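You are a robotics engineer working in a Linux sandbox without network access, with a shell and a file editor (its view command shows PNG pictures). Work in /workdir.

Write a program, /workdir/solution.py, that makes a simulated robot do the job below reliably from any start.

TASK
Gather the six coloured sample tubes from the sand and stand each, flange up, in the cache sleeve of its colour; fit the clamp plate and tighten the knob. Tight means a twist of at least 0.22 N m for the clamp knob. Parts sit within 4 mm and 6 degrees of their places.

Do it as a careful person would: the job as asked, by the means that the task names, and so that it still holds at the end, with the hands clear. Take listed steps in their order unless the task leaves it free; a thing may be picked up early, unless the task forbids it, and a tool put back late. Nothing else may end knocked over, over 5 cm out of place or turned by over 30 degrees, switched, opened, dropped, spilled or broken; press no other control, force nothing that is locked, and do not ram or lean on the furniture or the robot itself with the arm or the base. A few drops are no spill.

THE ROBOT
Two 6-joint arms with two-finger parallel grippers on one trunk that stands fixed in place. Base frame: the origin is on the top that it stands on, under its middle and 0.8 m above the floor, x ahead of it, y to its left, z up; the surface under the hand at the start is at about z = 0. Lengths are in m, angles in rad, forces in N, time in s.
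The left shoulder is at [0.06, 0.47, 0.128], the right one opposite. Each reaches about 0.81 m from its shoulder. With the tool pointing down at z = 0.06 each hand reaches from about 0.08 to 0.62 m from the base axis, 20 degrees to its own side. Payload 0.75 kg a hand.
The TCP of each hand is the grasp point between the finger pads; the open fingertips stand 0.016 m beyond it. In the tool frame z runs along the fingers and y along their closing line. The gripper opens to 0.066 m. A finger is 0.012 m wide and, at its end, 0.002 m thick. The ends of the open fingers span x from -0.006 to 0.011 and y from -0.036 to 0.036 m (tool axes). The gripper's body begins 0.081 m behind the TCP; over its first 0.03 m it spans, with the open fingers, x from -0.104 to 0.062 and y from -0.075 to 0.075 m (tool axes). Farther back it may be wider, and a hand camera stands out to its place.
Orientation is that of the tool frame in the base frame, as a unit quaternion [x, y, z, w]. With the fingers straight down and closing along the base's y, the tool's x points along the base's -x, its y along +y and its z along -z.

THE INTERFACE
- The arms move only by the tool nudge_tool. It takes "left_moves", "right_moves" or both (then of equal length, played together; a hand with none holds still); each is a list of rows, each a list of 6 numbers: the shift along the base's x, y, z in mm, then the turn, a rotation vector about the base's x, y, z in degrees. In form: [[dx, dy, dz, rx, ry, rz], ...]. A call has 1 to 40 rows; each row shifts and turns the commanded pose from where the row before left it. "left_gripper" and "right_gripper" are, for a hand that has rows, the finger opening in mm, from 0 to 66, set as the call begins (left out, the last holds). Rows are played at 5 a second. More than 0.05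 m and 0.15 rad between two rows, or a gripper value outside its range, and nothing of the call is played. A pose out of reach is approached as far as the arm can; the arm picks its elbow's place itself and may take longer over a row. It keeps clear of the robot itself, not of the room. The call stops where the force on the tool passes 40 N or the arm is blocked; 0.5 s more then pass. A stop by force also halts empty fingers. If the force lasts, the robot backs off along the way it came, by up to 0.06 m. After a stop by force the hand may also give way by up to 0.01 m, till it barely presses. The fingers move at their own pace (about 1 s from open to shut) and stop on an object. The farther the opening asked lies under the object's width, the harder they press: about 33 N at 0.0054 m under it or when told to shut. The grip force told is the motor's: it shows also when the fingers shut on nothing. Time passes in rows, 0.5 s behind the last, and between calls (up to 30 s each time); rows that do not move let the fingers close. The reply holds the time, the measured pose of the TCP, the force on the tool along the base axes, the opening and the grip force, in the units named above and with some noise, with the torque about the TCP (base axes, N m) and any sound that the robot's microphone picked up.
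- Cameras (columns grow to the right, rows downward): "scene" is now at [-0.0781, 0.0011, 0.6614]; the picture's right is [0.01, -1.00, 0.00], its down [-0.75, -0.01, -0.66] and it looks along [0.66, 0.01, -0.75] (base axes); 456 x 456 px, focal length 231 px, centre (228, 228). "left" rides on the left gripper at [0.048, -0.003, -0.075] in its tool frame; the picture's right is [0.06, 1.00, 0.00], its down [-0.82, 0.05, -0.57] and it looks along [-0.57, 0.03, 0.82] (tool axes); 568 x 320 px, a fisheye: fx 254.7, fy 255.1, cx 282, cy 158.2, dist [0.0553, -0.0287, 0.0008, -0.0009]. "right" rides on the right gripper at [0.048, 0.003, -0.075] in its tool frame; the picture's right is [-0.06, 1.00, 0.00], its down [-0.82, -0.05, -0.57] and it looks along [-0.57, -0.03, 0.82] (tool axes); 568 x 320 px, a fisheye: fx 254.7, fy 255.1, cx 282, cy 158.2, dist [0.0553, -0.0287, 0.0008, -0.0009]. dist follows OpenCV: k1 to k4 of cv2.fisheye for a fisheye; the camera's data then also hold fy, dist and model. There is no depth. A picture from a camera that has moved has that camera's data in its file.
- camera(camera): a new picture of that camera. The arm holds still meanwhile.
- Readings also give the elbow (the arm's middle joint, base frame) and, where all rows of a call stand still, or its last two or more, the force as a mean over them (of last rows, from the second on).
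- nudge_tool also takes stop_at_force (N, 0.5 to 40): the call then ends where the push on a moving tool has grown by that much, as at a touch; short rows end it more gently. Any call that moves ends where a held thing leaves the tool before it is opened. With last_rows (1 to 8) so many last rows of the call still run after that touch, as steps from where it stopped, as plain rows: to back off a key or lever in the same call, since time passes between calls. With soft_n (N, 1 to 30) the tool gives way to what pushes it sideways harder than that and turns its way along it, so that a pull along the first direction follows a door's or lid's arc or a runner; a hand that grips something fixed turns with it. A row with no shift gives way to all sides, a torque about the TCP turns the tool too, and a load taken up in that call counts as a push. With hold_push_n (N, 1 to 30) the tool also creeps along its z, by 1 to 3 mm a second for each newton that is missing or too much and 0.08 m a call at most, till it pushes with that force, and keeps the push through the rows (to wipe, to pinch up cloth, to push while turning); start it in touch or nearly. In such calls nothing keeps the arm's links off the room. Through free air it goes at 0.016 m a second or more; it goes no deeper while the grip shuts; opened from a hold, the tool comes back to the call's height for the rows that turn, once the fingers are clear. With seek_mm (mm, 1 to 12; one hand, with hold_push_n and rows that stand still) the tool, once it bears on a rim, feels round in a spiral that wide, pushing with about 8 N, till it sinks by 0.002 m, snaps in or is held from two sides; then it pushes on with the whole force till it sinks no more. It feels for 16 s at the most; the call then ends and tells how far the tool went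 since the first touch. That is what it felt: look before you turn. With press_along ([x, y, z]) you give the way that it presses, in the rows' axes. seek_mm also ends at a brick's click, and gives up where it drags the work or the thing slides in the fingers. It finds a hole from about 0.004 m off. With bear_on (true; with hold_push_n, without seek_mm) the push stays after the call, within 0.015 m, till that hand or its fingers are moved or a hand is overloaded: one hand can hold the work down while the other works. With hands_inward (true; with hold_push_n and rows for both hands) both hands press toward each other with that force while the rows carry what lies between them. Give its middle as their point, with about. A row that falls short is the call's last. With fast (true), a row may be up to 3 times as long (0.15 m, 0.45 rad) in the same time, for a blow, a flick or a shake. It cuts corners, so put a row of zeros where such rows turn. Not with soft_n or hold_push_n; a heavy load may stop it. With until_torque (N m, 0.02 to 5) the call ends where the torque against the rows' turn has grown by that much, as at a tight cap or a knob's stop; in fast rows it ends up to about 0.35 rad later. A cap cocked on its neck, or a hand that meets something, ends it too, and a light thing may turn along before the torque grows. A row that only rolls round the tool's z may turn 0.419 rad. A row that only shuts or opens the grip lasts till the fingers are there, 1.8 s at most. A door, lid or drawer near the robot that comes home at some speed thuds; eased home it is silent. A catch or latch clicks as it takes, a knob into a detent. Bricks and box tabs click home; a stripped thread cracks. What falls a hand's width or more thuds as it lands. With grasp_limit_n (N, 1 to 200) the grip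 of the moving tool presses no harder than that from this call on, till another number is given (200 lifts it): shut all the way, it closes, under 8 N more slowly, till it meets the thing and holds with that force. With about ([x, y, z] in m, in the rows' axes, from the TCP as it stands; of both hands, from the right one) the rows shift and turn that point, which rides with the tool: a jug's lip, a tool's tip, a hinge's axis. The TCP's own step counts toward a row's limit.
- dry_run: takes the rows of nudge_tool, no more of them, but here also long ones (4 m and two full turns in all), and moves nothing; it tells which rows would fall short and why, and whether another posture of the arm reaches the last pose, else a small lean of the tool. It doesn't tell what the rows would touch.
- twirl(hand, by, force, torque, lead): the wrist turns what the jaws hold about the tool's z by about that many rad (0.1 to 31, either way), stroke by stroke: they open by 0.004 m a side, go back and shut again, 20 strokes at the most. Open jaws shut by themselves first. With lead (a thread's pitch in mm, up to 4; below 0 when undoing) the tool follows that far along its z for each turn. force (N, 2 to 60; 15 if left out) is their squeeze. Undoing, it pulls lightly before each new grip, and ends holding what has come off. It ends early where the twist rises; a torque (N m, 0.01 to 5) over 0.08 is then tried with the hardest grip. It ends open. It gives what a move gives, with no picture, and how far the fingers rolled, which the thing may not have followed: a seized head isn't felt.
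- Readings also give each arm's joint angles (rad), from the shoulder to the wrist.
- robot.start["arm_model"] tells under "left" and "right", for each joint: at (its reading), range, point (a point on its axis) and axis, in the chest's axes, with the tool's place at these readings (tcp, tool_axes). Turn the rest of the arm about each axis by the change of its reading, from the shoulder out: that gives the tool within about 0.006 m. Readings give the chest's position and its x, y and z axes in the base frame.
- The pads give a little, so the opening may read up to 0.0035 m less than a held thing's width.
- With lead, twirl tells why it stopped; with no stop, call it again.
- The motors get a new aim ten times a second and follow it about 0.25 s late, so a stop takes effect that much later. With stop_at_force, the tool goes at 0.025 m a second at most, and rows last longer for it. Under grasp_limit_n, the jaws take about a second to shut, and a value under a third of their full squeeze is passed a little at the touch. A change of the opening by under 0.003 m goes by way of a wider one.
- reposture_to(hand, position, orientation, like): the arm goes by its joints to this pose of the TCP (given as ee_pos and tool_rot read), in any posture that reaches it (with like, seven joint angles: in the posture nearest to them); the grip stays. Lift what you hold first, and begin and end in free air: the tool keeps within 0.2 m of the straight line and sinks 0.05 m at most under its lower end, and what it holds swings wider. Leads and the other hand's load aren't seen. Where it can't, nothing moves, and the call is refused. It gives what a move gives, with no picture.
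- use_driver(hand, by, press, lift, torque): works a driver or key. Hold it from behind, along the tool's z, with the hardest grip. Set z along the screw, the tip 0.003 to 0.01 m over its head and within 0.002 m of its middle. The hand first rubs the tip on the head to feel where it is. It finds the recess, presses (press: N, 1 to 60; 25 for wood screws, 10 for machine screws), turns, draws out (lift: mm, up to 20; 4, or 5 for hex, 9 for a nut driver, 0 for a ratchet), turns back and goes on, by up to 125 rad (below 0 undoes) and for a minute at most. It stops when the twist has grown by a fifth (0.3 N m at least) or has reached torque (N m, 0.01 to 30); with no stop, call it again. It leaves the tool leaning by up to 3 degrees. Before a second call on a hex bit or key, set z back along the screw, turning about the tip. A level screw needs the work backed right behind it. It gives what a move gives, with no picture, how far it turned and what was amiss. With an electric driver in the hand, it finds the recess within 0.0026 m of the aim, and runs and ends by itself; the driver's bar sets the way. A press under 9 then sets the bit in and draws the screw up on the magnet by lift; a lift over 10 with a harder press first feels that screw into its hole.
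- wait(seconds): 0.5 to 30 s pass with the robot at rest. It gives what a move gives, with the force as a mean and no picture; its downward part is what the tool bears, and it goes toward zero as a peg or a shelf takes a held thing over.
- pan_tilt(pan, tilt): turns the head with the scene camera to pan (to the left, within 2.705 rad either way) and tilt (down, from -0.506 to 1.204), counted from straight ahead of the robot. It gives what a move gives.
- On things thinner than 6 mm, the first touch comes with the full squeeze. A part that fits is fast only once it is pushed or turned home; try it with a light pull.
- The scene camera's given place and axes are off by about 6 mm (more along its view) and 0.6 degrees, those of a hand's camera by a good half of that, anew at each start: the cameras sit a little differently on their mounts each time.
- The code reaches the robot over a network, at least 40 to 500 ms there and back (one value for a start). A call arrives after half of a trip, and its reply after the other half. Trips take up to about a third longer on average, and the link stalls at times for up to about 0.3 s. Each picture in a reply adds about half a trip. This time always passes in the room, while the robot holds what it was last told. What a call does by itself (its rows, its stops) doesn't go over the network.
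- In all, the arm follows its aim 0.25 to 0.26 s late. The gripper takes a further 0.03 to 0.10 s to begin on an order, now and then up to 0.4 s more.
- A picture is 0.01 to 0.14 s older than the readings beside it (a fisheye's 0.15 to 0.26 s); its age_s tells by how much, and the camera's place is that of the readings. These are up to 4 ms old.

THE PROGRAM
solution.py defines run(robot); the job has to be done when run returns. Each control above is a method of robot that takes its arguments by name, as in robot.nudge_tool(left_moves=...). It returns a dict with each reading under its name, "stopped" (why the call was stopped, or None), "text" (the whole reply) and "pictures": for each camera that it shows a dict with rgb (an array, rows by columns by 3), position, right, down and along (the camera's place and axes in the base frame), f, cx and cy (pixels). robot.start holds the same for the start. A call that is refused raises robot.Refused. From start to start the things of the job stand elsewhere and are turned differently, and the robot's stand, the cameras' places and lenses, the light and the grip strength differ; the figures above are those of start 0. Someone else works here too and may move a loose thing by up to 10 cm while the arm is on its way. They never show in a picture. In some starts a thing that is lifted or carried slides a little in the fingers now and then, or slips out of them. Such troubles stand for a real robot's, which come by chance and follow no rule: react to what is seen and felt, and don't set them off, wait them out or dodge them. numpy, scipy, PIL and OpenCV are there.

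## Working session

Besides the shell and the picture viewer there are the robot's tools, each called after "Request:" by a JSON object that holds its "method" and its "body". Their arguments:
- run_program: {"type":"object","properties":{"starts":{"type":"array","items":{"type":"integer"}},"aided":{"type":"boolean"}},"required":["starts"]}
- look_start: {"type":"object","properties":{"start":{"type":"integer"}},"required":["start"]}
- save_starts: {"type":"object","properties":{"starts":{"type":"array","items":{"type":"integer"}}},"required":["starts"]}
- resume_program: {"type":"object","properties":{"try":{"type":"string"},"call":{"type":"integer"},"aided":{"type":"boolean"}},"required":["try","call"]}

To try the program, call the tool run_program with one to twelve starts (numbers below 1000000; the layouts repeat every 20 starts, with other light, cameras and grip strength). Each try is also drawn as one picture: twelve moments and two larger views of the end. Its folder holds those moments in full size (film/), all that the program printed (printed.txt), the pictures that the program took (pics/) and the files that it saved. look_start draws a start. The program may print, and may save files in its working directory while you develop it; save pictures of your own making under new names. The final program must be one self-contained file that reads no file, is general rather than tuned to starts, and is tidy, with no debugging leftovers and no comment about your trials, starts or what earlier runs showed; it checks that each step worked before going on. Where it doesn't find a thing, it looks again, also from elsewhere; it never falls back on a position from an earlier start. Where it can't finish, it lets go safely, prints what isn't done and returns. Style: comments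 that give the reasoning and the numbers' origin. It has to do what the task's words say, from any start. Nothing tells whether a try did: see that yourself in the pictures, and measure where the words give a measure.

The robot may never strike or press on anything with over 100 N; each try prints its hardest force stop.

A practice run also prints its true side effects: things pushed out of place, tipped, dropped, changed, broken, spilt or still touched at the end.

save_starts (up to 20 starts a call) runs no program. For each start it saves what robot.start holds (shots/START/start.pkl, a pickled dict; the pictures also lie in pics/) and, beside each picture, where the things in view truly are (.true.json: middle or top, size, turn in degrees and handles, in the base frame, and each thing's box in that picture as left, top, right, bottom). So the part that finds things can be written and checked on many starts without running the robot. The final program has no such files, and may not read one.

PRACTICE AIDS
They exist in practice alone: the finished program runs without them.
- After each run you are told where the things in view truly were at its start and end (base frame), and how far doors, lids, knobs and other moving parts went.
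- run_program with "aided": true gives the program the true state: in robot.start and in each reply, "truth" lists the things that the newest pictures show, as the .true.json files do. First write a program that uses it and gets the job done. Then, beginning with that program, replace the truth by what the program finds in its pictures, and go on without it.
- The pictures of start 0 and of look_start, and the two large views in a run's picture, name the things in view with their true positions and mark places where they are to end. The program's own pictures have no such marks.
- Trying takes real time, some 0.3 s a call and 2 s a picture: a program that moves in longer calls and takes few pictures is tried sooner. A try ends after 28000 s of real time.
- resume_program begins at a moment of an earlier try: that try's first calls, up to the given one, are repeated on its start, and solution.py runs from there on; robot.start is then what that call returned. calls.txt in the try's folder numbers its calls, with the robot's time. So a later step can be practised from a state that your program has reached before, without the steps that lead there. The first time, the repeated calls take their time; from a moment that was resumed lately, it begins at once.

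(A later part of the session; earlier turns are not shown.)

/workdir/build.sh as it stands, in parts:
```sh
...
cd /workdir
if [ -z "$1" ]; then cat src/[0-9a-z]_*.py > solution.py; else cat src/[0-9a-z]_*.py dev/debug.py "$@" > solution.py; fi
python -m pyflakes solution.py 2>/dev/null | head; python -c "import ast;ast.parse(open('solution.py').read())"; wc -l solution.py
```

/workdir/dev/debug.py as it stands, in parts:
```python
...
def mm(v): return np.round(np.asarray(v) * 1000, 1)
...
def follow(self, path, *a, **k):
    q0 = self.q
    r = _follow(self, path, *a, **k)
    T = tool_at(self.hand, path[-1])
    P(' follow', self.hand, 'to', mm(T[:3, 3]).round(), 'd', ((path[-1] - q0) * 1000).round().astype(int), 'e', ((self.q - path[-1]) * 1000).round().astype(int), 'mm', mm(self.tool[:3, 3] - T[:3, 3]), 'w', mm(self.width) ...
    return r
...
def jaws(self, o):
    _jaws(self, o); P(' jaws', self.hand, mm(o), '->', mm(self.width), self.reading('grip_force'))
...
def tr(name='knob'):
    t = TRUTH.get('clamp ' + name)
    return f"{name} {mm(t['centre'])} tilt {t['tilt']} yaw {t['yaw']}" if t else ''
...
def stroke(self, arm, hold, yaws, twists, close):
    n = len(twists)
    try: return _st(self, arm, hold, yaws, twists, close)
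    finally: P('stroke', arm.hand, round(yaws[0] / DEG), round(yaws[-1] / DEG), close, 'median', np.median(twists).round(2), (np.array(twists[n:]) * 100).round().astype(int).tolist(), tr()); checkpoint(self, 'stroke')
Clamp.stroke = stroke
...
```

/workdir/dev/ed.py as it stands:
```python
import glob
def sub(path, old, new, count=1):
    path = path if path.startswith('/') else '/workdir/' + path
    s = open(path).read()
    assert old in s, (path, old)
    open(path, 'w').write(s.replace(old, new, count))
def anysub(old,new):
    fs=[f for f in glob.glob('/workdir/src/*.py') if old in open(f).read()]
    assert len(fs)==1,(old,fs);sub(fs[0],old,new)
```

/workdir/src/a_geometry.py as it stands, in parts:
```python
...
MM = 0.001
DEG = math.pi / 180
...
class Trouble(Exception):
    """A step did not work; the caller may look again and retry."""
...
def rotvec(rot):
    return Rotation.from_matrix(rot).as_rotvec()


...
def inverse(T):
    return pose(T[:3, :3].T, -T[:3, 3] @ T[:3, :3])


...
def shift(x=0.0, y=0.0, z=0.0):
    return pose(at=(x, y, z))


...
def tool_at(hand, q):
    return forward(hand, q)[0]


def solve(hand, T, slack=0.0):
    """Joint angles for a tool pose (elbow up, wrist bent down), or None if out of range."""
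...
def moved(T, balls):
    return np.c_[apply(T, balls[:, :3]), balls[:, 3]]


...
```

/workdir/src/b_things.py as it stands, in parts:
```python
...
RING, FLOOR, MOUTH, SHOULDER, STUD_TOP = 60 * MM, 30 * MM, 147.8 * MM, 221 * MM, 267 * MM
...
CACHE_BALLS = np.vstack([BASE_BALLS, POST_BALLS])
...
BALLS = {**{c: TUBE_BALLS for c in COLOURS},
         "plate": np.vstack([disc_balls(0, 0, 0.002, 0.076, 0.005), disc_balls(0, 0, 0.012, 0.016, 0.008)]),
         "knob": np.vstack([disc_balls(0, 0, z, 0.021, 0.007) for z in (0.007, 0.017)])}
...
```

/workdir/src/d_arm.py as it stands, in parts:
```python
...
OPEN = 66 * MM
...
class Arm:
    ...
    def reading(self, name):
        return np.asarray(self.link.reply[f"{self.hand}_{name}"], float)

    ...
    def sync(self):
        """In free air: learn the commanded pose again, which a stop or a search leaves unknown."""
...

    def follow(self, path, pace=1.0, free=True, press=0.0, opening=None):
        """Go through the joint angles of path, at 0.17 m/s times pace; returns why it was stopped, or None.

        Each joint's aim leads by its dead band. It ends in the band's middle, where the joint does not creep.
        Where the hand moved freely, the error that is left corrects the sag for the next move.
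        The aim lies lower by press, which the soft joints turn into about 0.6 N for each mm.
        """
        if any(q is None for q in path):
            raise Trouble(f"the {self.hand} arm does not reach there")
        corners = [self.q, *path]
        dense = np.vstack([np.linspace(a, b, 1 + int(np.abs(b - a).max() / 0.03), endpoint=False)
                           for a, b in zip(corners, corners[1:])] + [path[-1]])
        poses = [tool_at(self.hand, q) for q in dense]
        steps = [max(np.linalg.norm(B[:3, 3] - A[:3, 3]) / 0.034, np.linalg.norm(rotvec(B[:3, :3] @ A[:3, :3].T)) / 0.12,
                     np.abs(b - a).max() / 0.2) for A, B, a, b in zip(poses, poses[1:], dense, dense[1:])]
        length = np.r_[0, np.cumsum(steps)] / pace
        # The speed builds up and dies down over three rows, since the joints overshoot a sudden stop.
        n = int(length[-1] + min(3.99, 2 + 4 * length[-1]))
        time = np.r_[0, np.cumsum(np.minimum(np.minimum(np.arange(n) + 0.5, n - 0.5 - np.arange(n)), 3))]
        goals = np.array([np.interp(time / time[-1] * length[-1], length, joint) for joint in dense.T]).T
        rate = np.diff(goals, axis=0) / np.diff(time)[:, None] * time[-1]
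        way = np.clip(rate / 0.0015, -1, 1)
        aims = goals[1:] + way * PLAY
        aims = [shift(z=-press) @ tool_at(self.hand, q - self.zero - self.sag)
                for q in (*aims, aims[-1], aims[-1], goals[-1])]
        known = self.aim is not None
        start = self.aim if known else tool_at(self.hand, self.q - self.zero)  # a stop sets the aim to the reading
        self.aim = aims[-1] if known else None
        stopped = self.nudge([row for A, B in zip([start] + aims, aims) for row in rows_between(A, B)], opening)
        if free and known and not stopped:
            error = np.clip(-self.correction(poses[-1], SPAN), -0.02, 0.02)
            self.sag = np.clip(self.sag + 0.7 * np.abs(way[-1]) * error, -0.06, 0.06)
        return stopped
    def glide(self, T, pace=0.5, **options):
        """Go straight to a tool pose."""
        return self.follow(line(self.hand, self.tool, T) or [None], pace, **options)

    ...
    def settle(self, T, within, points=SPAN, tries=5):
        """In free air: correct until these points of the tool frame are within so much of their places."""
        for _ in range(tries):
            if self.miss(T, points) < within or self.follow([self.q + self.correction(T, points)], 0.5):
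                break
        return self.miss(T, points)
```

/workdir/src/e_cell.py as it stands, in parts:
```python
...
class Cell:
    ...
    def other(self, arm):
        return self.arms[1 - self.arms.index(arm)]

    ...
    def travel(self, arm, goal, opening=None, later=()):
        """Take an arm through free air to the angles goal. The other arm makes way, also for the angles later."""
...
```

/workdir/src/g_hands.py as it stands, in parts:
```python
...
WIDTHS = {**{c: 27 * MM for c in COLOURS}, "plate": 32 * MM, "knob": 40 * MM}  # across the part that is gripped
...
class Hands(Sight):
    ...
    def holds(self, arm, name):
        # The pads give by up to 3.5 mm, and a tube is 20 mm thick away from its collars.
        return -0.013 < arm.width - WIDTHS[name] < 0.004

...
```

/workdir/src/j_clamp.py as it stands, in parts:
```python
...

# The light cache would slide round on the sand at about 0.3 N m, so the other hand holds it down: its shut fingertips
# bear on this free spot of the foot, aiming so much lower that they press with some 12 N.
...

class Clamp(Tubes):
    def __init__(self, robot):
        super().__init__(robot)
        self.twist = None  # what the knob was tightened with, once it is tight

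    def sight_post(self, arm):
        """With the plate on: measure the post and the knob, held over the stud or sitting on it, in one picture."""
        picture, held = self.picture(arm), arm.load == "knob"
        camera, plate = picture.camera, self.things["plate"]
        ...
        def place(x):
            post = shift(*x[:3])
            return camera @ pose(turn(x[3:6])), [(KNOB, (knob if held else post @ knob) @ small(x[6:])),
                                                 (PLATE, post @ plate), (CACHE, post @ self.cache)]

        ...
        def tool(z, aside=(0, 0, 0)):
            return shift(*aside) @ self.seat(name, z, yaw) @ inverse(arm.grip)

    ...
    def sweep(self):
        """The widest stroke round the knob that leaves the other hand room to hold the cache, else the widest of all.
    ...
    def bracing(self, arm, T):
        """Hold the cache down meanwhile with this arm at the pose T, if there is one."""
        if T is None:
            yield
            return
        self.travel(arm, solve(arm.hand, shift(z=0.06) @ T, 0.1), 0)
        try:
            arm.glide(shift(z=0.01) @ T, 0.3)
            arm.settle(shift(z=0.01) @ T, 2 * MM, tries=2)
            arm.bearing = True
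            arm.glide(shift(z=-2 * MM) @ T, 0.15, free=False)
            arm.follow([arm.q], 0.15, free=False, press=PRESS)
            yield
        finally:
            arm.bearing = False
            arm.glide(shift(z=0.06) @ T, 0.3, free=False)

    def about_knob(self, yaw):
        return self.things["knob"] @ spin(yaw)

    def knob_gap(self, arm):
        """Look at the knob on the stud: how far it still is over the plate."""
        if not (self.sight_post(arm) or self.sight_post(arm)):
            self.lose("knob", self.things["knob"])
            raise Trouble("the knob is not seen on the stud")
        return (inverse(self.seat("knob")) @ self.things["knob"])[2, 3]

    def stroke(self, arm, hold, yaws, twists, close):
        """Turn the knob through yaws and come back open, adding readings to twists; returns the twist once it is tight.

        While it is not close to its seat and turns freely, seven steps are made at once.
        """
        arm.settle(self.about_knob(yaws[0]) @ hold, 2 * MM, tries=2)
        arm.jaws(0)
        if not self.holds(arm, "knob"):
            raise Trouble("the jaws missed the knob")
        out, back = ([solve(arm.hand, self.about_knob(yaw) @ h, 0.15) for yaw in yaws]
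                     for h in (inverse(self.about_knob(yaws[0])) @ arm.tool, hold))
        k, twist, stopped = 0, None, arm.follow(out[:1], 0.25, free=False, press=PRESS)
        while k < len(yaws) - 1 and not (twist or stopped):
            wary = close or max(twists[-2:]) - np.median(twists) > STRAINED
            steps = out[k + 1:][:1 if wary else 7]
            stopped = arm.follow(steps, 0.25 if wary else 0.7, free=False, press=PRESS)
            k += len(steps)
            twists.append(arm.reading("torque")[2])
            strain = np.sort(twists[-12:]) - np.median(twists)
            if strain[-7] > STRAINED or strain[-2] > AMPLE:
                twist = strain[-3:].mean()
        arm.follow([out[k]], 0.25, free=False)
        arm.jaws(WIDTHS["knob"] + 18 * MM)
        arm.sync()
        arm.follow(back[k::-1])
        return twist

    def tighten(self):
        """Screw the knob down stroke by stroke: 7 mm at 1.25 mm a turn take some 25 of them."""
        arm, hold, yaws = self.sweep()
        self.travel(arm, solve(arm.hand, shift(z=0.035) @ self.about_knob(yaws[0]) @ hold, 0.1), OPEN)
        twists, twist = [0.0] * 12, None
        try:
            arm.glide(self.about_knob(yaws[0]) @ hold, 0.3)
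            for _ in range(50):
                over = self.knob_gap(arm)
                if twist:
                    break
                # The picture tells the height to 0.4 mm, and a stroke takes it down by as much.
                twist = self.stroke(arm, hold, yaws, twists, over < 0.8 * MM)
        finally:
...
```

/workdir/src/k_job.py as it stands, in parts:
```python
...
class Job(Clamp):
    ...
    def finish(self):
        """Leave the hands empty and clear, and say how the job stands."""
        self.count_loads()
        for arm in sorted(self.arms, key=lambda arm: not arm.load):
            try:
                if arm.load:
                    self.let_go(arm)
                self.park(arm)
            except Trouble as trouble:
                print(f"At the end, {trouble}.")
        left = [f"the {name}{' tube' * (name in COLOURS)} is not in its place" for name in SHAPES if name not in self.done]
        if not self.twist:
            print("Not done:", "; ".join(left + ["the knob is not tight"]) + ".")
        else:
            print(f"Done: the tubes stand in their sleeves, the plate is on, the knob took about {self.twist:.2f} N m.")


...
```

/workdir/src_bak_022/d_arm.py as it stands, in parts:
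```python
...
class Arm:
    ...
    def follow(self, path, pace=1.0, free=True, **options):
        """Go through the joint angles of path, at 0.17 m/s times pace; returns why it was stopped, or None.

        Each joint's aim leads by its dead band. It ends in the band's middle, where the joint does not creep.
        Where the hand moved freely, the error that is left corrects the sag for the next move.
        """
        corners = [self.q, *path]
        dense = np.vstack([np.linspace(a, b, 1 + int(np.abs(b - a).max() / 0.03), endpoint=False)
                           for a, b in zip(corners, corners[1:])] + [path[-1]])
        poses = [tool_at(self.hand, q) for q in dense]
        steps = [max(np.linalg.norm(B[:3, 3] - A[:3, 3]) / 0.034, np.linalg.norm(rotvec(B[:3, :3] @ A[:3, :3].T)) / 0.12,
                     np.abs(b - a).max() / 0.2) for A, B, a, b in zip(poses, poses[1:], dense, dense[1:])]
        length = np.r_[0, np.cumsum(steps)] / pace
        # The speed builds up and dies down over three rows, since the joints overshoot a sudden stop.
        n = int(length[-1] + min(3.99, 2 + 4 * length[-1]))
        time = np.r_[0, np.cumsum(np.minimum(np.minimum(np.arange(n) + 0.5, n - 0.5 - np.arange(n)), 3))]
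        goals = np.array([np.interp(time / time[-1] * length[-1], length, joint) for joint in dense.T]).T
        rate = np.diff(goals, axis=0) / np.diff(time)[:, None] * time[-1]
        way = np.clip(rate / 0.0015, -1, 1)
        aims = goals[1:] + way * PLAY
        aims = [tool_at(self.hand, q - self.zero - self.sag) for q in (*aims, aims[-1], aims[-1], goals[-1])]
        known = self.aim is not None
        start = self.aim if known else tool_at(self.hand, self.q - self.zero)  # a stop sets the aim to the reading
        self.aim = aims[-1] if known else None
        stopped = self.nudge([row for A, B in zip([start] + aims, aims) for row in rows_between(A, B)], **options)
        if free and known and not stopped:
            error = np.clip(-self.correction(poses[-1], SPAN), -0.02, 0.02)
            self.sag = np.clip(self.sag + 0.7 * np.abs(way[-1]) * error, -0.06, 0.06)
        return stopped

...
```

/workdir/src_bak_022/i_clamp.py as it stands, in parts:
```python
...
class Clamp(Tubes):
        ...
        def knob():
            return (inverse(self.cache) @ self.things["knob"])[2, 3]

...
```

```bash
cd /workdir/dev && python - <<'EOF'
from ed import *
p='/workdir/src/j_clamp.py'
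s=open(p).read()
a=s.index('# The light cache would'); b=s.index('class Clamp')
s=s[:a]+'''# The light cache would slide round on the sand at about the twist asked for, so the other hand holds it down: its
# shut fingertips bear on a free spot of the foot. They aim lower by PRESS, which the soft joints turn into some 14 N.
BRACE, PRESS = np.array([0, 0.115, FLOOR]), 20 * MM
TIGHT, AMPLE = 0.22, 0.35  # N m: the task's twist, and one that no noise could feign


def strains(twists):
    """Means over five readings of the twist, less that of the free knob. Friction puts 0.1 N m of noise on each."""
    return np.convolve(np.subtract(twists, np.median(twists)), np.ones(5) / 5, "valid")


def is_tight(twists):
    """Whether ten steps in a row bore the twist asked for. Each step adds about 0.04 N m till the jaws slip."""
    strain = strains(twists)
    return min(strain[-1], strain[-6]) > TIGHT or strain[-1] > AMPLE


'''+s[b:]
s=s.replace('''        self.twist = None  # what the knob was tightened with, once it is tight''','''        self.twist = None  # what the knob was tightened with, once that is over''')
s=s.replace('''            arm.glide(shift(z=-2 * MM) @ T, 0.15, free=False)
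            arm.follow([arm.q], 0.15, free=False, press=PRESS)
            yield
        finally:
            arm.bearing = False
            arm.glide(shift(z=0.06) @ T, 0.3, free=False)
''','''            arm.glide(shift(z=-PRESS) @ T, 0.12, free=False)
            if abs(arm.tool[2, 3] - T[2, 3]) > 9 * MM:
                raise Trouble("the fingertips did not come to rest on the cache's foot")
            yield
        finally:
            arm.glide(shift(z=0.06) @ T, 0.3, free=False)
            arm.aim, arm.bearing = None, False  # a stop of the other arm may have changed its aim
''')
a=s.index('    def stroke(self')
s=s[:a]+'''    def stroke(self, arm, hold, yaws, twists, close):
        """Turn the knob through yaws, or till it is tight, and come back open; the readings are added to twists.

        While it is not close to its seat and turns freely, seven steps are made at once.
        """
        arm.settle(self.about_knob(yaws[0]) @ hold, 2 * MM, tries=2)
        arm.jaws(0)
        if not self.holds(arm, "knob"):
            raise Trouble("the jaws missed the knob")
        out, back = ([solve(arm.hand, self.about_knob(yaw) @ h, 0.15) for yaw in yaws]
                     for h in (inverse(self.about_knob(yaws[0])) @ arm.tool, hold))
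        k, stopped = 0, None
        while k < len(yaws) - 1 and not (stopped or is_tight(twists)):
            wary = close or max(twists[-2:]) - np.median(twists) > TIGHT
            steps = out[k + 1:][:1 if wary else 7]
            stopped = arm.follow(steps, 0.25 if wary else 0.7, free=False)
            k += len(steps)
            twists.append(arm.reading("torque")[2])
        arm.jaws(WIDTHS["knob"] + 18 * MM)
        arm.sync()
        arm.follow(back[k::-1])

    def tighten(self):
        """Screw the knob down stroke by stroke: 7 mm at 1.25 mm a turn take 16 to 30 of them."""
        arm, hold, yaws, brace = self.sweep()
        twists, before = [0.0] * 24, self.cache[:3, 3]  # the zeros stand for a free knob, should it be down already
        with self.bracing(self.other(arm), brace):
            self.travel(arm, solve(arm.hand, shift(z=0.035) @ self.about_knob(yaws[0]) @ hold, 0.1), OPEN)
            try:
                arm.glide(self.about_knob(yaws[0]) @ hold, 0.3)
                for _ in range(60):
                    over = self.knob_gap(arm)
                    # If the cache goes along all the same, more strokes would only drag it out of its place.
                    if is_tight(twists) or np.linalg.norm(self.cache[:3, 3] - before) > 20 * MM:
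                        break
                    # The picture tells the height to about 0.5 mm, and a stroke takes it down by 0.3 to 0.45 mm.
                    self.stroke(arm, hold, yaws, twists, over < 0.9 * MM)
            finally:
                arm.jaws(OPEN)
                arm.glide(shift(z=0.035) @ arm.tool, 0.3, free=False)
        if over > 1.5 * MM or strains(twists).max() < TIGHT / 2:
            raise Trouble("the knob does not get down onto the plate")
        self.twist = strains(twists).max()
'''
open(p,'w').write(s)
anysub("pace=1.0, free=True, press=0.0, opening=None","pace=1.0, free=True, opening=None")
anysub("""        The aim lies lower by press, which the soft joints turn into about 0.6 N for each mm.
""","")
anysub("""        aims = [shift(z=-press) @ tool_at(self.hand, q - self.zero - self.sag)
                for q in (*aims, aims[-1], aims[-1], goals[-1])]""","""        aims = [tool_at(self.hand, q - self.zero - self.sag) for q in (*aims, aims[-1], aims[-1], goals[-1])]""")
anysub("""        if not self.twist:
            print("Not done:", "; ".join(left + ["the knob is not tight"]) + ".")""","""        if (self.twist or 0) < TIGHT:
            print("Not done:", "; ".join(left + ["the knob is not tight"]) + ".")""")
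sub('dev/debug.py',"np.median(twists).round(2), (np","np.median(twists).round(2), 'strain', strains(twists)[[-6, -1]].round(2), 'brace', self.other(arm).reading('ft_force'), tr('plate'), (np")
EOF
grep -n "press" /workdir/src/*.py; grep -n "SHOULDER\|TUBES\b" /workdir/src/*.py; awk 'length>120{print FILENAME": "FNR": "length}' /workdir/src/*.py; cat /workdir/src/c_vision.py
```

```text
/workdir/src/d_arm.py:78:            with contextlib.suppress(Trouble):  # if refused, the next move starts from the readings
/workdir/src/b_things.py:76:RING, FLOOR, MOUTH, SHOULDER, STUD_TOP = 60 * MM, 30 * MM, 147.8 * MM, 221 * MM, 267 * MM
/workdir/src/b_things.py:85:TUBES = {c: Shape([(0, 0, 0, 4, 8, 11, "grey", 0.5), (0, 0, 4, 18, 11, 11, "grey", 0.7),
/workdir/src/b_things.py:100:SHAPES = {**TUBES, "plate": PLATE, "knob": KNOB}
/workdir/src/c_vision.py:349:    shape, image, yaws, scores = TUBES[colour], plan.paint(colour), np.arange(0, 360, 6) * DEG, []
/workdir/src/d_arm.py: 39: 121
/workdir/src/d_arm.py: 109: 121
/workdir/src/e_cell.py: 46: 123
/workdir/src/e_cell.py: 76: 123
/workdir/src/f_sight.py: 121: 122
/workdir/src/f_sight.py: 126: 122
/workdir/src/f_sight.py: 138: 125
/workdir/src/f_sight.py: 223: 128
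/workdir/src/g_hands.py: 16: 123
/workdir/src/g_hands.py: 126: 130
/workdir/src/g_hands.py: 129: 129
/workdir/src/h_plan.py: 41: 121
/workdir/src/h_plan.py: 42: 129
/workdir/src/h_plan.py: 69: 127
/workdir/src/i_tubes.py: 10: 128
/workdir/src/i_tubes.py: 24: 123
/workdir/src/j_clamp.py: 39: 127
/workdir/src/j_clamp.py: 98: 123
/workdir/src/k_job.py: 80: 124
/workdir/src/k_job.py: 106: 123


# ---------------------------------------------------------------- pictures

# Per paint: hue, the hue errors that count fully and not at all, the saturations that count not at all
# and fully, the least brightness. The sand shares the hue of orange, so that one needs the most saturation,
# and the sand's glow on the black fingers keeps the warm colours from being told in deep shadow.
HUES = {"red": (356, 9, 15, 0.35, 0.55, 0.1), "orange": (28, 10, 15, 0.5, 0.65, 0.1),
        "yellow": (52, 10, 16, 0.3, 0.5, 0.1), "green": (130, 30, 45, 0.2, 0.4, 0.04),
        "blue": (220, 14, 22, 0.35, 0.55, 0.07), "purple": (275, 24, 34, 0.25, 0.45, 0.07)}


def likeness(rgb, white):
    """For each of PAINTS, how much each colour looks like it (0 to 1); white is the level at which green clips."""
    hsv = cv2.cvtColor(np.ascontiguousarray(rgb, np.float32).reshape(-1, 1, 3), cv2.COLOR_RGB2HSV)
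    h, s, v = np.moveaxis(hsv.reshape(rgb.shape), -1, 0)

    def off(hue):
        return np.abs((h - hue + 180) % 360 - 180)

    maps = [ramp(off(hue), none, full) * ramp(s, s0, s1) * ramp(v, least, 2.2 * least)
            for hue, full, none, s0, s1, least in (HUES[c] for c in COLOURS)]
    grey = np.where(off(30) < 45, ramp(s, 0.32, 0.14), ramp(s, 0.5, 0.3)) * ramp(v, 0.15, 0.3)
    # The plate is yellow metal: it mirrors the sand as a deep orange, and glare drives its green to the limit.
    mirrored = ramp(off(38), 16, 10) * ramp(s, 0.65, 0.8) * ramp(v, 0.1, 0.22)
    gold = np.max([maps[-1], mirrored, ramp(rgb[..., 1] / white, 0.93, 0.98)], 0)
    dark, dim = ramp(v, 0.62, 0.35) * ramp(s * v, 0.22, 0.12), ramp(v, 0.7, 0.4)
    return np.stack(maps + [gold, grey, dark, dim]).astype(np.float32)


def sample(image, uv):
    flat = np.asarray(uv, np.float32).reshape(-1, uv.shape[-2], 2)
    values = cv2.remap(image, flat, None, cv2.INTER_LINEAR, borderMode=cv2.BORDER_REPLICATE)
    return values.reshape(uv.shape[:-1] + image.shape[2:])


class Lens:
    """Pinhole or fisheye projection between camera axes and pixels."""

    def __init__(self, data):
        self.focal = np.array([data["f"], data.get("fy", data["f"])])
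        self.centre = np.array([data["cx"], data["cy"]])
        self.bend = np.r_[np.asarray(data["dist"])[::-1], 1.0] if "dist" in data else None
        self.size = np.array(data["rgb"].shape[1::-1])

    def pixels(self, points):
        if self.bend is None:
            return self.centre + self.focal * points[..., :2] / np.maximum(points[..., 2:], 1e-3)
        r = np.linalg.norm(points[..., :2], axis=-1, keepdims=True) + 1e-12
        angle = np.arctan2(r, points[..., 2:])
        return self.centre + self.focal * points[..., :2] / r * angle * np.polyval(self.bend, angle ** 2)

    def rays(self, uv):
        xy = (uv - self.centre) / self.focal
        r = np.linalg.norm(xy, axis=-1, keepdims=True) + 1e-12
        angle = np.arctan(r)
        if self.bend is not None:
            for _ in range(6):
                angle = r / np.polyval(self.bend, angle ** 2)
        return np.concatenate([np.sin(angle) * xy / r, np.cos(angle)], -1)

    def shows(self, points, border=3):
        """Which points fall into the picture; a fisheye's corners are black from 60 degrees off its axis."""
        uv = self.pixels(points)
        ahead = points[..., 2] > 0.5 * np.linalg.norm(points, axis=-1)
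        return ahead & np.all((uv > border) & (uv < self.size - 1 - border), -1)


def told_pose(data):
    return pose(np.c_[data["right"], data["down"], data["along"]], data["position"])


def hidden(pieces, eye, points):
    """Which points the gripper pieces hide from the eye."""
    mask = np.zeros(len(points), bool)
    for hull, T in pieces:
        back = inverse(T)
        mask |= hull.cuts(apply(back, eye), apply(back, points))
    return mask


def first_hit(bodies, eye, rays):
    """Distance, paint and body (-1 for none) that each ray meets first among the (shape, pose) bodies."""
    far, paint, body = np.full(len(rays), 9.0), np.full(len(rays), -1), np.full(len(rays), -1)
    for i, (shape, T) in enumerate(bodies):
        t, part = shape.cast(apply(inverse(T), eye), rays @ T[:3, :3])
        nearer = t < far
        far[nearer], paint[nearer], body[nearer] = t[nearer], shape.paint[part[nearer]], i
    return far, paint, body


class View:
    """A camera's lens and pose, with the gripper pieces that may be in its way."""

    def __init__(self, lens, camera, pieces):
        self.lens, self.camera, self.pieces = lens, camera, pieces

    def look_from(self, camera):
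        """Correct the camera's pose; the grippers keep their places in the picture."""
        change = camera @ inverse(self.camera)
        self.camera, self.pieces = camera, [(hull, change @ T) for hull, T in self.pieces]

    def pixels(self, points):
        return self.lens.pixels(apply(inverse(self.camera), points))

    def rays(self, uv):
        return self.lens.rays(uv) @ self.camera[:3, :3].T

    def sees(self, points, bodies=(), depth=3 * MM):
        """Which points are in the picture and at most depth behind the surface of a body."""
        eye = self.camera[:3, 3]
        ok = self.lens.shows(apply(inverse(self.camera), points))
        ok[ok] = ~hidden(self.pieces, eye, points[ok])
        far = np.linalg.norm(points[ok] - eye, axis=1)
        ok[ok] = first_hit(bodies, eye, (points[ok] - eye) / far[:, None])[0] > far - depth
        return ok


class Picture(View):
    def __init__(self, data, camera, pieces):
        super().__init__(Lens(data), camera, pieces)
        self.rgb = data["rgb"].astype(np.float32) / 255
        self.white = max(np.percentile(self.rgb[..., 1], 99.5), 0.8)  # the exposure dims a picture after it has clipped
        self.like = likeness(self.rgb, self.white)


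class Edges:
    """Points on one body's outline where the paint changes, each with the three likeliest edges near it."""

    def __init__(self, picture, bodies, index, reach):
        shape, T = bodies[index]
        eye = picture.camera[:3, 3]
        part, along, angle, flank = shape.outline(apply(inverse(T), eye), picture.lens.focal[0] / 2.5)
        local = shape.points(part, along, angle)
        keep = picture.sees(apply(T, local), bodies)
        part, along, angle, flank, local = (a[keep] for a in (part, along, angle, flank, local))
        uv = picture.pixels(apply(T, local))
        tangent = picture.pixels(apply(T, shape.points(part, along + flank * 1e-3, angle + (1 - flank) * 1e-3))) - uv
        tangent /= np.linalg.norm(tangent, axis=1, keepdims=True) + 1e-12
        normal = np.c_[tangent[:, 1], -tangent[:, 0]]
        # An edge is of use only with one paint for 1.5 px on either side of it.
        a2, a, b, b2 = (first_hit(bodies, eye, picture.rays(uv + e * normal))[1] for e in (-1.5, -0.3, 0.3, 1.5))
        own = shape.paint[part]
        normal[b == own] *= -1
        keep = (a != b) & (a == a2) & (b == b2) & ((a == own) | (b == own))
        beyond = np.where(b == own, a, b)[keep]
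        self.local, self.uv, self.normal = local[keep], uv[keep], normal[keep]
        self.weight, self.paint, self.free = shape.weight[part[keep]], own[keep], beyond < 0
        self.offset = self.score = np.zeros((0, 3))
        if keep.any():
            self.search(picture, tangent[keep], beyond, reach)

    def search(self, picture, tangent, beyond, reach):
        """Score each peak of contrast along the normals by the paints 2 px before and behind it."""
        s = np.arange(-reach - 2, reach + 2.01, 0.5)
        line = self.uv[:, None] + s[:, None] * self.normal[:, None]
        profile = sum(sample(picture.rgb, line + e * tangent[:, None]) for e in (-1, 0, 1)) / 3
        like, rows = likeness(profile, picture.white), np.arange(len(line))
        inner, outer = like[self.paint, rows], np.where(self.free[:, None], 1, like[beyond, rows])
        g = np.linalg.norm(profile[:, 2:] - profile[:, :-2], axis=2)
        g = (g[:, :-2] + 2 * g[:, 1:-1] + g[:, 2:]) / 4
        g0, g1, g2 = g[:, 1:-3], g[:, 2:-2], g[:, 3:-1]
        # A colour has to end at its edge; grey may go on as bright sand, and a dim face borders on dark ones.
        ends = np.array([1.0] * len(COLOURS) + [0.9, 0.8, 0.8, 0.0])[self.paint, None]
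        score = (((g1 > g0) & (g1 >= g2)) * g1 / (g1 + 0.05) * (0.05 + inner[:, :-8])
                 * (1.05 - ends * inner[:, 8:]) * (0.3 + 0.7 * outer[:, 8:]))
        offset = s[4:-4] + np.clip(0.25 * (g0 - g2) / np.minimum(g0 - 2 * g1 + g2, -1e-6), -0.5, 0.5)
        best = np.argsort(-score, 1)[:, :3]
        self.offset, self.score = np.take_along_axis(offset, best, 1), np.take_along_axis(score, best, 1)

    def match(self, at, blur):
        """The offset that each point is drawn to from at, and how firmly."""
        p = self.score * np.exp(-0.5 * ((self.offset - at[:, None]) / blur) ** 2)
        total = p.sum(1)
        return (p * self.offset).sum(1) / (total + 1e-12), self.weight * total / (total + 0.1)


class Fit:
    """Least squares fit of outlines to a picture's edges.

    place(x) gives the camera's pose and the (shape, pose) bodies for the unknowns x, which are drawn to zero
    with the standard deviations spread. The first count bodies are fitted, the rest only hide things.
    Each body has one more unknown, the width by which blur and glare swell its outline.
    """

    def __init__(self, picture, place, spread, count=1, reaches=(10, 6, 3, 3)):
        n = len(spread)
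        prior = np.diag(np.r_[spread, [0.5] * count] ** -2.0)
        x = np.zeros(n + count)
        for reach in reaches:
            camera, bodies = place(x[:n])
            picture.look_from(camera)
            edges = [Edges(picture, bodies, i, reach) for i in range(count)]
            slopes = [np.zeros((len(e.uv), n + count)) for e in edges]
            for k in range(n):
                camera, bodies = place(x[:n] + 1e-5 * np.eye(n)[k])
                for e, J, (_, T) in zip(edges, slopes, bodies):
                    uv = picture.lens.pixels(apply(inverse(camera) @ T, e.local))
                    J[:, k] = ((uv - e.uv) * e.normal).sum(1) / 1e-5
            for i, (e, J) in enumerate(zip(edges, slopes)):
                J[:, n + i] = e.free
            start = np.r_[x[:n], np.zeros(count)]
            for blur in np.geomspace(reach / 2, max(0.7, reach / 6), 8):
                info, pull = np.zeros_like(prior), np.zeros(n + count)
                for e, J in zip(edges, slopes):
                    target, weight = e.match(J @ (x - start), blur)
                    # Neighbouring points err alike, so five of them count as one.
                    weighted = J.T * weight / (5 * blur ** 2)
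                    info += weighted @ J
                    pull += weighted @ (target + J @ start)
                x = np.linalg.solve(info + prior, pull)
        self.x = x[:n]
        self.camera, self.bodies = place(self.x)
        picture.look_from(self.camera)
        self.covariance = np.linalg.inv(info + prior)[:n, :n]
        # Per body: how many outline points found their edge, and which share of those in view that is.
        self.found = [e.match(J @ (x - start), 0.8)[1].sum() for e, J in zip(edges, slopes)]
        self.share = [found / (e.weight.sum() + 5) for found, e in zip(self.found, edges)]


def swing_onto(picture, bodies, span=60):
    """Turn the camera by up to span pixels, so that the bodies' colours fall on the picture's."""
    v, u = np.mgrid[0:picture.lens.size[1]:2, 0:picture.lens.size[0]:2]
    uv = np.stack([u, v], -1).reshape(-1, 2).astype(float)
    paint = first_hit(bodies, picture.camera[:3, 3], picture.rays(uv))[1].reshape(u.shape)
    pad, total = span // 2, np.zeros((span + 1, span + 1))
    for i in range(len(COLOURS)):
        mask = (paint == i).astype(np.float32)
        image = np.pad(picture.like[i, ::2, ::2], pad)
        template = 1.5 * mask - 0.5 * cv2.dilate(mask, np.ones((5, 5)))
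        total += cv2.matchTemplate(image, template, cv2.TM_CCORR) / (mask.sum() + 30)
    coloured = ((paint >= 0) & (paint < len(COLOURS))).ravel()
    if coloured.any():
        middle = uv[coloured].mean(0)
        seen = middle + 2 * (np.array(np.unravel_index(total.argmax(), total.shape))[::-1] - pad)
        picture.look_from(picture.camera @ pose(turn(np.cross(*picture.lens.rays(np.array([seen, middle]))))))


class Cover:
    """Rates poses of a thing by how much of its colour, and how little else, they cover in a picture."""

    STEP = 3  # pixels from one sample of the picture to the next

    def __init__(self, picture, shape, others=()):
        self.picture, self.eye, self.middle = picture, picture.camera[:3, 3], shape.middle
        self.points, self.normals = shape.skin()
        v, u = np.mgrid[1:picture.lens.size[1]:self.STEP, 1:picture.lens.size[0]:self.STEP]
        self.rays = picture.rays(np.c_[u.ravel(), v.ravel()].astype(float))
        self.depth, paint = (a.reshape(u.shape) for a in first_hit(others, self.eye, self.rays)[:2])
        # Deep shadow tells nothing, and neither does the colour that a known thing accounts for.
        self.gain = picture.like[shape.paint.min(), v, u] - 0.4 * ramp(picture.rgb[v, u].max(-1), 0.08, 0.2)
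        known = cv2.dilate(((paint >= 0) & (paint <= PAINTS.index("gold"))).astype(np.uint8), np.ones((3, 3))) > 0
        self.gain[known] = np.minimum(self.gain[known], 0)

    def __call__(self, poses, post=None):
        """The rating of each pose; with the post's place given, the thing has to be at rest."""
        turns = np.swapaxes(poses[..., :3, :3], -1, -2)
        points = self.points @ turns + poses[..., None, :3, 3]
        far = np.linalg.norm(points - self.eye, axis=-1)
        area = np.maximum(((self.eye - points) * (self.normals @ turns)).sum(-1), 0) / far ** 3
        local = apply(inverse(self.picture.camera), points)
        shown = self.picture.lens.shows(local)
        u, v = np.moveaxis(shown[..., None] * (self.picture.lens.pixels(local) / self.STEP).astype(int), -1, 0)
        score = (area * np.where(shown & (far < self.depth[v, u]), self.gain[v, u], 0)).sum(-1)
        if post is None:
            return score
        # Only the sleeves and the post bear a thing up by more than 50 mm. A pose closer to the camera covers
        # the same colour with its rest out of sight, so all area costs a little.
        low, aside = points[..., 2].min(-1), np.linalg.norm(points[..., :2] - post[:2], axis=-1).min(-1)
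        rests = (low > -5 * MM) & ((low < 0.05) | (aside < 0.07)) & (far.min(-1) > 0.08)
        return np.where(rests, score - 0.15 * area.sum(-1), -9)

    def hunt(self, random, post, count):
        """Poses in any attitude that cover well: random ones on the rays to the colour, bettered by random steps."""
        def steps(n, reach, angle):
            T = np.tile(np.eye(4), (n, 1, 1))
            T[:, :3, :3] = Rotation.from_rotvec(random.normal(0, angle, (n, 3))).as_matrix()
            T[:, :3, 3] = random.normal(0, reach, (n, 3)) + self.middle - T[:, :3, :3] @ self.middle
            return T

        chance = ((self.gain.ravel() > 0.3) & (self.rays[:, 2] < -0.1)).astype(float)
        if not chance.any():
            return []
        rays = self.rays[random.choice(len(chance), 4000, p=chance / chance.sum())]
        heights = min(STUD_TOP, self.eye[2] - 0.05) * random.random((len(rays), 1)) ** 1.5
        poses = steps(len(rays), 0.01, 3)
        poses[:, :3, 3] += self.eye + rays * (heights - self.eye[2]) / rays[:, 2:] - self.middle
        poses = poses[np.argsort(-self(poses, post))[:16]]
        for scale in np.geomspace(1, 0.08, 24):
            trials = np.concatenate([poses[:, None], poses[:, None] @ steps(60, 0.02 * scale, 0.3 * scale)], 1)
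            poses = trials[np.arange(len(poses)), self(trials, post).argmax(1)]
        best = []
        for T in poses[np.argsort(-self(poses, post))]:
            if all(abs(T[:3, 2] @ B[:3, 2]) < 0.98
                   or np.linalg.norm(apply(T, self.middle) - apply(B, self.middle)) > 0.025 for B in best):
                best.append(T)
        flip = shift(*2 * self.middle) @ pose(turn((math.pi, 0, 0)))
        return [P for T in best[:count] for P in (T, T @ flip)]


class Plan:
    """The picture redrawn as seen from above, for things at height z within the arms' working area."""

    CELL = 3.5 * MM

    def __init__(self, picture, z, bodies=()):
        x, y = np.meshgrid(np.arange(0.1, 0.72, self.CELL), np.arange(-0.54, 0.54, self.CELL), indexing="ij")
        self.points = np.stack([x, y, np.full_like(x, z)], -1)
        self.picture, self.uv = picture, picture.pixels(self.points)
        coarse = self.points[::2, ::2]
        seen = picture.sees(coarse.reshape(-1, 3), bodies).reshape(coarse.shape[:2])
        self.seen = np.kron(seen, np.ones((2, 2)))[:x.shape[0], :x.shape[1]].astype(np.float32)

    @classmethod
    def stencil(cls, radius):
        n = int(radius / cls.CELL)
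        return np.mgrid[-n:n + 1, -n:n + 1] * cls.CELL

    def paint(self, name):
        return sample(self.picture.like[PAINTS.index(name)], self.uv) * self.seen

    @staticmethod
    def contrast(image, inner, outer):
        """For each cell, the image's mean under the inner stencil less that under the outer one."""
        return cv2.filter2D(image, -1, (inner / inner.sum() - outer / outer.sum()).astype(np.float32))

    def peaks(self, score, count):
        """The cells of the highest peaks that lie at least 40 mm apart."""
        tops = np.argwhere((score == cv2.dilate(score, np.ones((23, 23)))) & (score > 0.12))
        return sorted(map(tuple, tops), key=lambda cell: -score[cell])[:count]


def spot_cache(picture):
    """Rough pose of the cache, where the six collars' colours form their ring, or None."""
    plan = Plan(picture, MOUTH - 8 * MM)
    r = np.hypot(*Plan.stencil(0.035))
    blobs = {c: np.clip(Plan.contrast(plan.paint(c), r < 0.017, (r > 0.026) & (r < 0.035)), 0, 0.6) for c in COLOURS}
    yaws = np.arange(0, 360, 4) * DEG
    scores = np.array([sum(np.roll(blobs[c], -np.round(apply(spin(yaw), at)[:2] / Plan.CELL).astype(int), (0, 1))
                           for c, at in SLEEVES.items()) for yaw in yaws])
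    k, i, j = np.unravel_index(scores.argmax(), scores.shape)
    # A collar scores 0.6 at most, so this takes three of them.
    return shift(*plan.points[i, j, :2]) @ spin(yaws[k]) if scores.max() > 1.4 else None


def spot_tube(plan, colour, count):
    """Rough poses of a lying tube by its coloured stretches, each with the flange at either end."""
    x, y = Plan.stencil(0.105)
    shape, image, yaws, scores = TUBES[colour], plan.paint(colour), np.arange(0, 360, 6) * DEG, []
    painted = shape.size[shape.paint == PAINTS.index(colour)]
    for yaw in yaws:
        along = x * math.cos(yaw) + y * math.sin(yaw) + TUBE_LENGTH / 2
        aside = np.abs(y * math.cos(yaw) - x * math.sin(yaw))
        mask = sum((along > z0) & (along < z1) & (aside < r) for _, _, z0, z1, r, _ in painted)
        scores.append(Plan.contrast(image, mask, (along > 0) & (along < TUBE_LENGTH) & (aside < 0.024) & (mask == 0)))
    scores = np.array(scores)
    poses = []
    for cell in plan.peaks(scores.max(0), count):
        near = np.linalg.norm(plan.points - plan.points[cell], axis=2) < 0.05
        best = scores[:, cell[0], cell[1]].argmax()
        for k in (best, (best + len(yaws) // 2) % len(yaws)):
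            poses.append(lying(*plan.points[near][scores[k][near].argmax(), :2], yaws[k]))
    return poses


def spot_plate(plan, count):
    """Rough poses of the plate, by round patches of gold in the plan's plane."""
    r = np.hypot(*Plan.stencil(0.09))
    score = Plan.contrast(plan.paint("gold"), r < 0.075, (r > 0.08) & (r < 0.09))
    return [shift(*plan.points[cell]) for cell in plan.peaks(score, count)]


def blackness(picture, middles):
    """How much darker a ball of the knob's size at each point looks than what is round it, as a logarithm."""
    across = np.cross(middles - picture.camera[:3, 3], picture.camera[:3, 0])
    axes = np.stack([across, np.cross(middles - picture.camera[:3, 3], across)], 1)
    ring = np.array([heading(a)[:2] for a in YAWS[::3]]) @ (axes / np.linalg.norm(axes, axis=2, keepdims=True))
    light = np.log(cv2.blur(picture.rgb.max(-1), (3, 3)) + 0.05)
    inner, outer = (sample(light, picture.pixels(middles[:, None] + r * ring)) for r in (0.012, 0.028))
    # The percentiles let a glint on the knob pass, and a black finger beside it.
    return np.percentile(outer, 40, axis=1) - np.percentile(inner, 70, axis=1)


def spot_knob(picture, middles, count):
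    """The blackest of the points middles, at least 25 mm apart."""
    best, score = [], blackness(picture, middles) if len(middles) else np.zeros(0)
    while len(best) < count and score.max(initial=0) > 0.2:
        best.append(middles[score.argmax()])
        score[np.linalg.norm(middles - best[-1], axis=1) < 0.025] = 0
    return best


def fit_thing(picture, shape, guess, spread, others=(), reaches=(10, 6, 3, 3)):
    """Pose of one thing with the camera's pose taken as known.

    spread: shifts in m along the base's axes, then turns about them round the thing's middle.
    """
    middle = shift(*apply(guess, shape.middle))
    camera = picture.camera
    return Fit(picture, lambda x: (camera, [(shape, middle @ small(x) @ inverse(middle) @ guess), *others]),
               spread, 1, reaches)


def fit_camera(picture, camera, bodies, spread, reaches=(10, 6, 3, 3)):
    """Pose of the camera from the first body, whose pose is taken as known."""
    return Fit(picture, lambda x: (camera @ small(x), bodies), np.repeat(spread, 3), 1, reaches)
```

```bash
cd /workdir/dev && python - <<'EOF'
from ed import *
anysub("RING, FLOOR, MOUTH, SHOULDER, STUD_TOP = 60 * MM, 30 * MM, 147.8 * MM, 221 * MM, 267 * MM","RING, FLOOR, MOUTH, STUD_TOP = 60 * MM, 30 * MM, 147.8 * MM, 267 * MM")
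anysub("""    n = 2 + int(max(np.linalg.norm(B[:3, 3] - A[:3, 3]) / 0.015, np.linalg.norm(rotvec(B[:3, :3] @ A[:3, :3].T)) / 0.06))
""","""    n = 2 + int(step_count(A, B, 0.015, 0.06))
""")
anysub("""def rows_between(A, B):
    \"\"\"Rows of nudge_tool from one pose to the next, split to keep under its 0.05 m and 0.15 rad.\"\"\"
    move, rot = B[:3, 3] - A[:3, 3], rotvec(B[:3, :3] @ A[:3, :3].T)
    n = 1 + int(max(np.linalg.norm(move) / 0.048, np.linalg.norm(rot) / 0.145))
    return [(np.r_[move / MM, rot / DEG] / n).tolist()] * n
""","""def step_count(A, B, length, angle):
    \"\"\"How many steps of at most this length and angle lead from one pose to the other.\"\"\"
    return max(np.linalg.norm(B[:3, 3] - A[:3, 3]) / length, np.linalg.norm(rotvec(B[:3, :3] @ A[:3, :3].T)) / angle)


def rows_between(A, B):
    \"\"\"Rows of nudge_tool from one pose to the next, split to keep under its 0.05 m and 0.15 rad.\"\"\"
    n = 1 + int(step_count(A, B, 0.048, 0.145))
    return [(np.r_[(B[:3, 3] - A[:3, 3]) / MM, rotvec(B[:3, :3] @ A[:3, :3].T) / DEG] / n).tolist()] * n
""")
anysub("""        steps = [max(np.linalg.norm(B[:3, 3] - A[:3, 3]) / 0.034, np.linalg.norm(rotvec(B[:3, :3] @ A[:3, :3].T)) / 0.12,
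                     np.abs(b - a).max() / 0.2) for A, B, a, b in zip(poses, poses[1:], dense, dense[1:])]
""","""        steps = [max(step_count(A, B, 0.034, 0.12), np.abs(b - a).max() / 0.2)
                 for A, B, a, b in zip(poses, poses[1:], dense, dense[1:])]
""")
anysub("""        balls = [moved(self.cache, CACHE_BALLS)] + [moved(T, BALLS[n]) for n, T in self.things.items() if n not in without]
""","""        balls = [moved(self.cache, CACHE_BALLS)]
        balls += [moved(T, BALLS[name]) for name, T in self.things.items() if name not in without]
""")
anysub("""        bounds = [np.hypot(x, y) - 0.09, np.hypot(x - 0.06, np.abs(y) - 0.47) - 0.11, np.clip(z + 0.32, 0.44, 0.5) - aside]
""","""        bounds = [np.hypot(x, y) - 0.09, np.hypot(x - 0.06, np.abs(y) - 0.47) - 0.11,
                  np.clip(z + 0.32, 0.44, 0.5) - aside]
""")
EOF
cd /workdir; awk 'length>120{print FILENAME":"FNR": "$0}' src/*.py
```

```text
src/f_sight.py:121:             for seen, q, camera in () if arm.load else self.vantages(arm, points, balls, 0.035, ranges, (50, 70, 90, 110),
src/f_sight.py:126:                 options.append((2 * seen - 2 * np.linalg.norm(way) - 0.5 * abs(unit(way)[2] + math.sin(dip)) - 0.5 * stale
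src/f_sight.py:138:             fit = max((fit_thing(picture, CACHE, T, STANDING, self.bodies()[1:], reaches) for T in guesses if T is not None),
src/f_sight.py:223:                 picture = self.look_at(name, landmarks(name, hint), (0.16, 0.23, 0.32) if name == "knob" else (0.24, 0.3, 0.38),
src/g_hands.py:16:         """The shifts by which a thing at T is lifted. A tube is first drawn out of the sleeves or from under the plate."""
src/g_hands.py:126:         spread = np.r_[[doubt * 1.5 * MM] * 3, [doubt * 0.3 * DEG] * 3, np.array([8, 1.5, 8]) * MM, np.array([0.7, 6, 0.7]) * DEG]
src/g_hands.py:129:             return Fit(picture, lambda x: (camera @ small(x[:6]), [(shape, tool @ small(x[6:]) @ grip), *others]), spread, count)
src/h_plan.py:41: AWKWARD_HOLDS = [(0.7 * math.cos(tilt * DEG) - abs(roll) / 100, tube_hold(tilt * DEG, side, at * MM, roll * DEG, 5 * MM))
src/h_plan.py:42:                  for tilt in (-55, -40, -20, 0, 20, 40, 55) for side in (1, -1) for at in (55, 95, 148) for roll in (-18, 0, 18)]
src/h_plan.py:69:         return self.merit(arm, self.way_down(name, yaw, hold), WIDTHS[name] + 19 * MM, balls if name in COLOURS else balls[:0])
src/i_tubes.py:10:         merit, yaw = max(options, key=lambda o: o[0] + 0.01 * (self.seat(arm.load, None, o[1]) @ hold)[:3, 1] @ arm.tool[:3, 1])
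src/i_tubes.py:24:             if (self.watch(arm, watcher) and self.place_merit(arm, colour, yaw, inverse(arm.grip), self.obstacles()) > 0.15
src/j_clamp.py:39:         fit = Fit(picture, place, np.r_[4 * MM, 4 * MM, 1 * MM, [0.3 * DEG] * 3, aside, aside, 4 * MM, 2 * DEG, 2 * DEG, 1e-5],
src/j_clamp.py:98:                 np.arange(180, -180, -5) * DEG, lambda yaw: self.place_merit(arm, "knob", yaw, hold, balls) > 0.7) if fine]
src/k_job.py:80:             except (Trouble, ValueError, cv2.error) as trouble:  # the latter: a picture that gives a fit nothing to work on
src/k_job.py:106:         left = [f"the {name}{' tube' * (name in COLOURS)} is not in its place" for name in SHAPES if name not in self.done]
```

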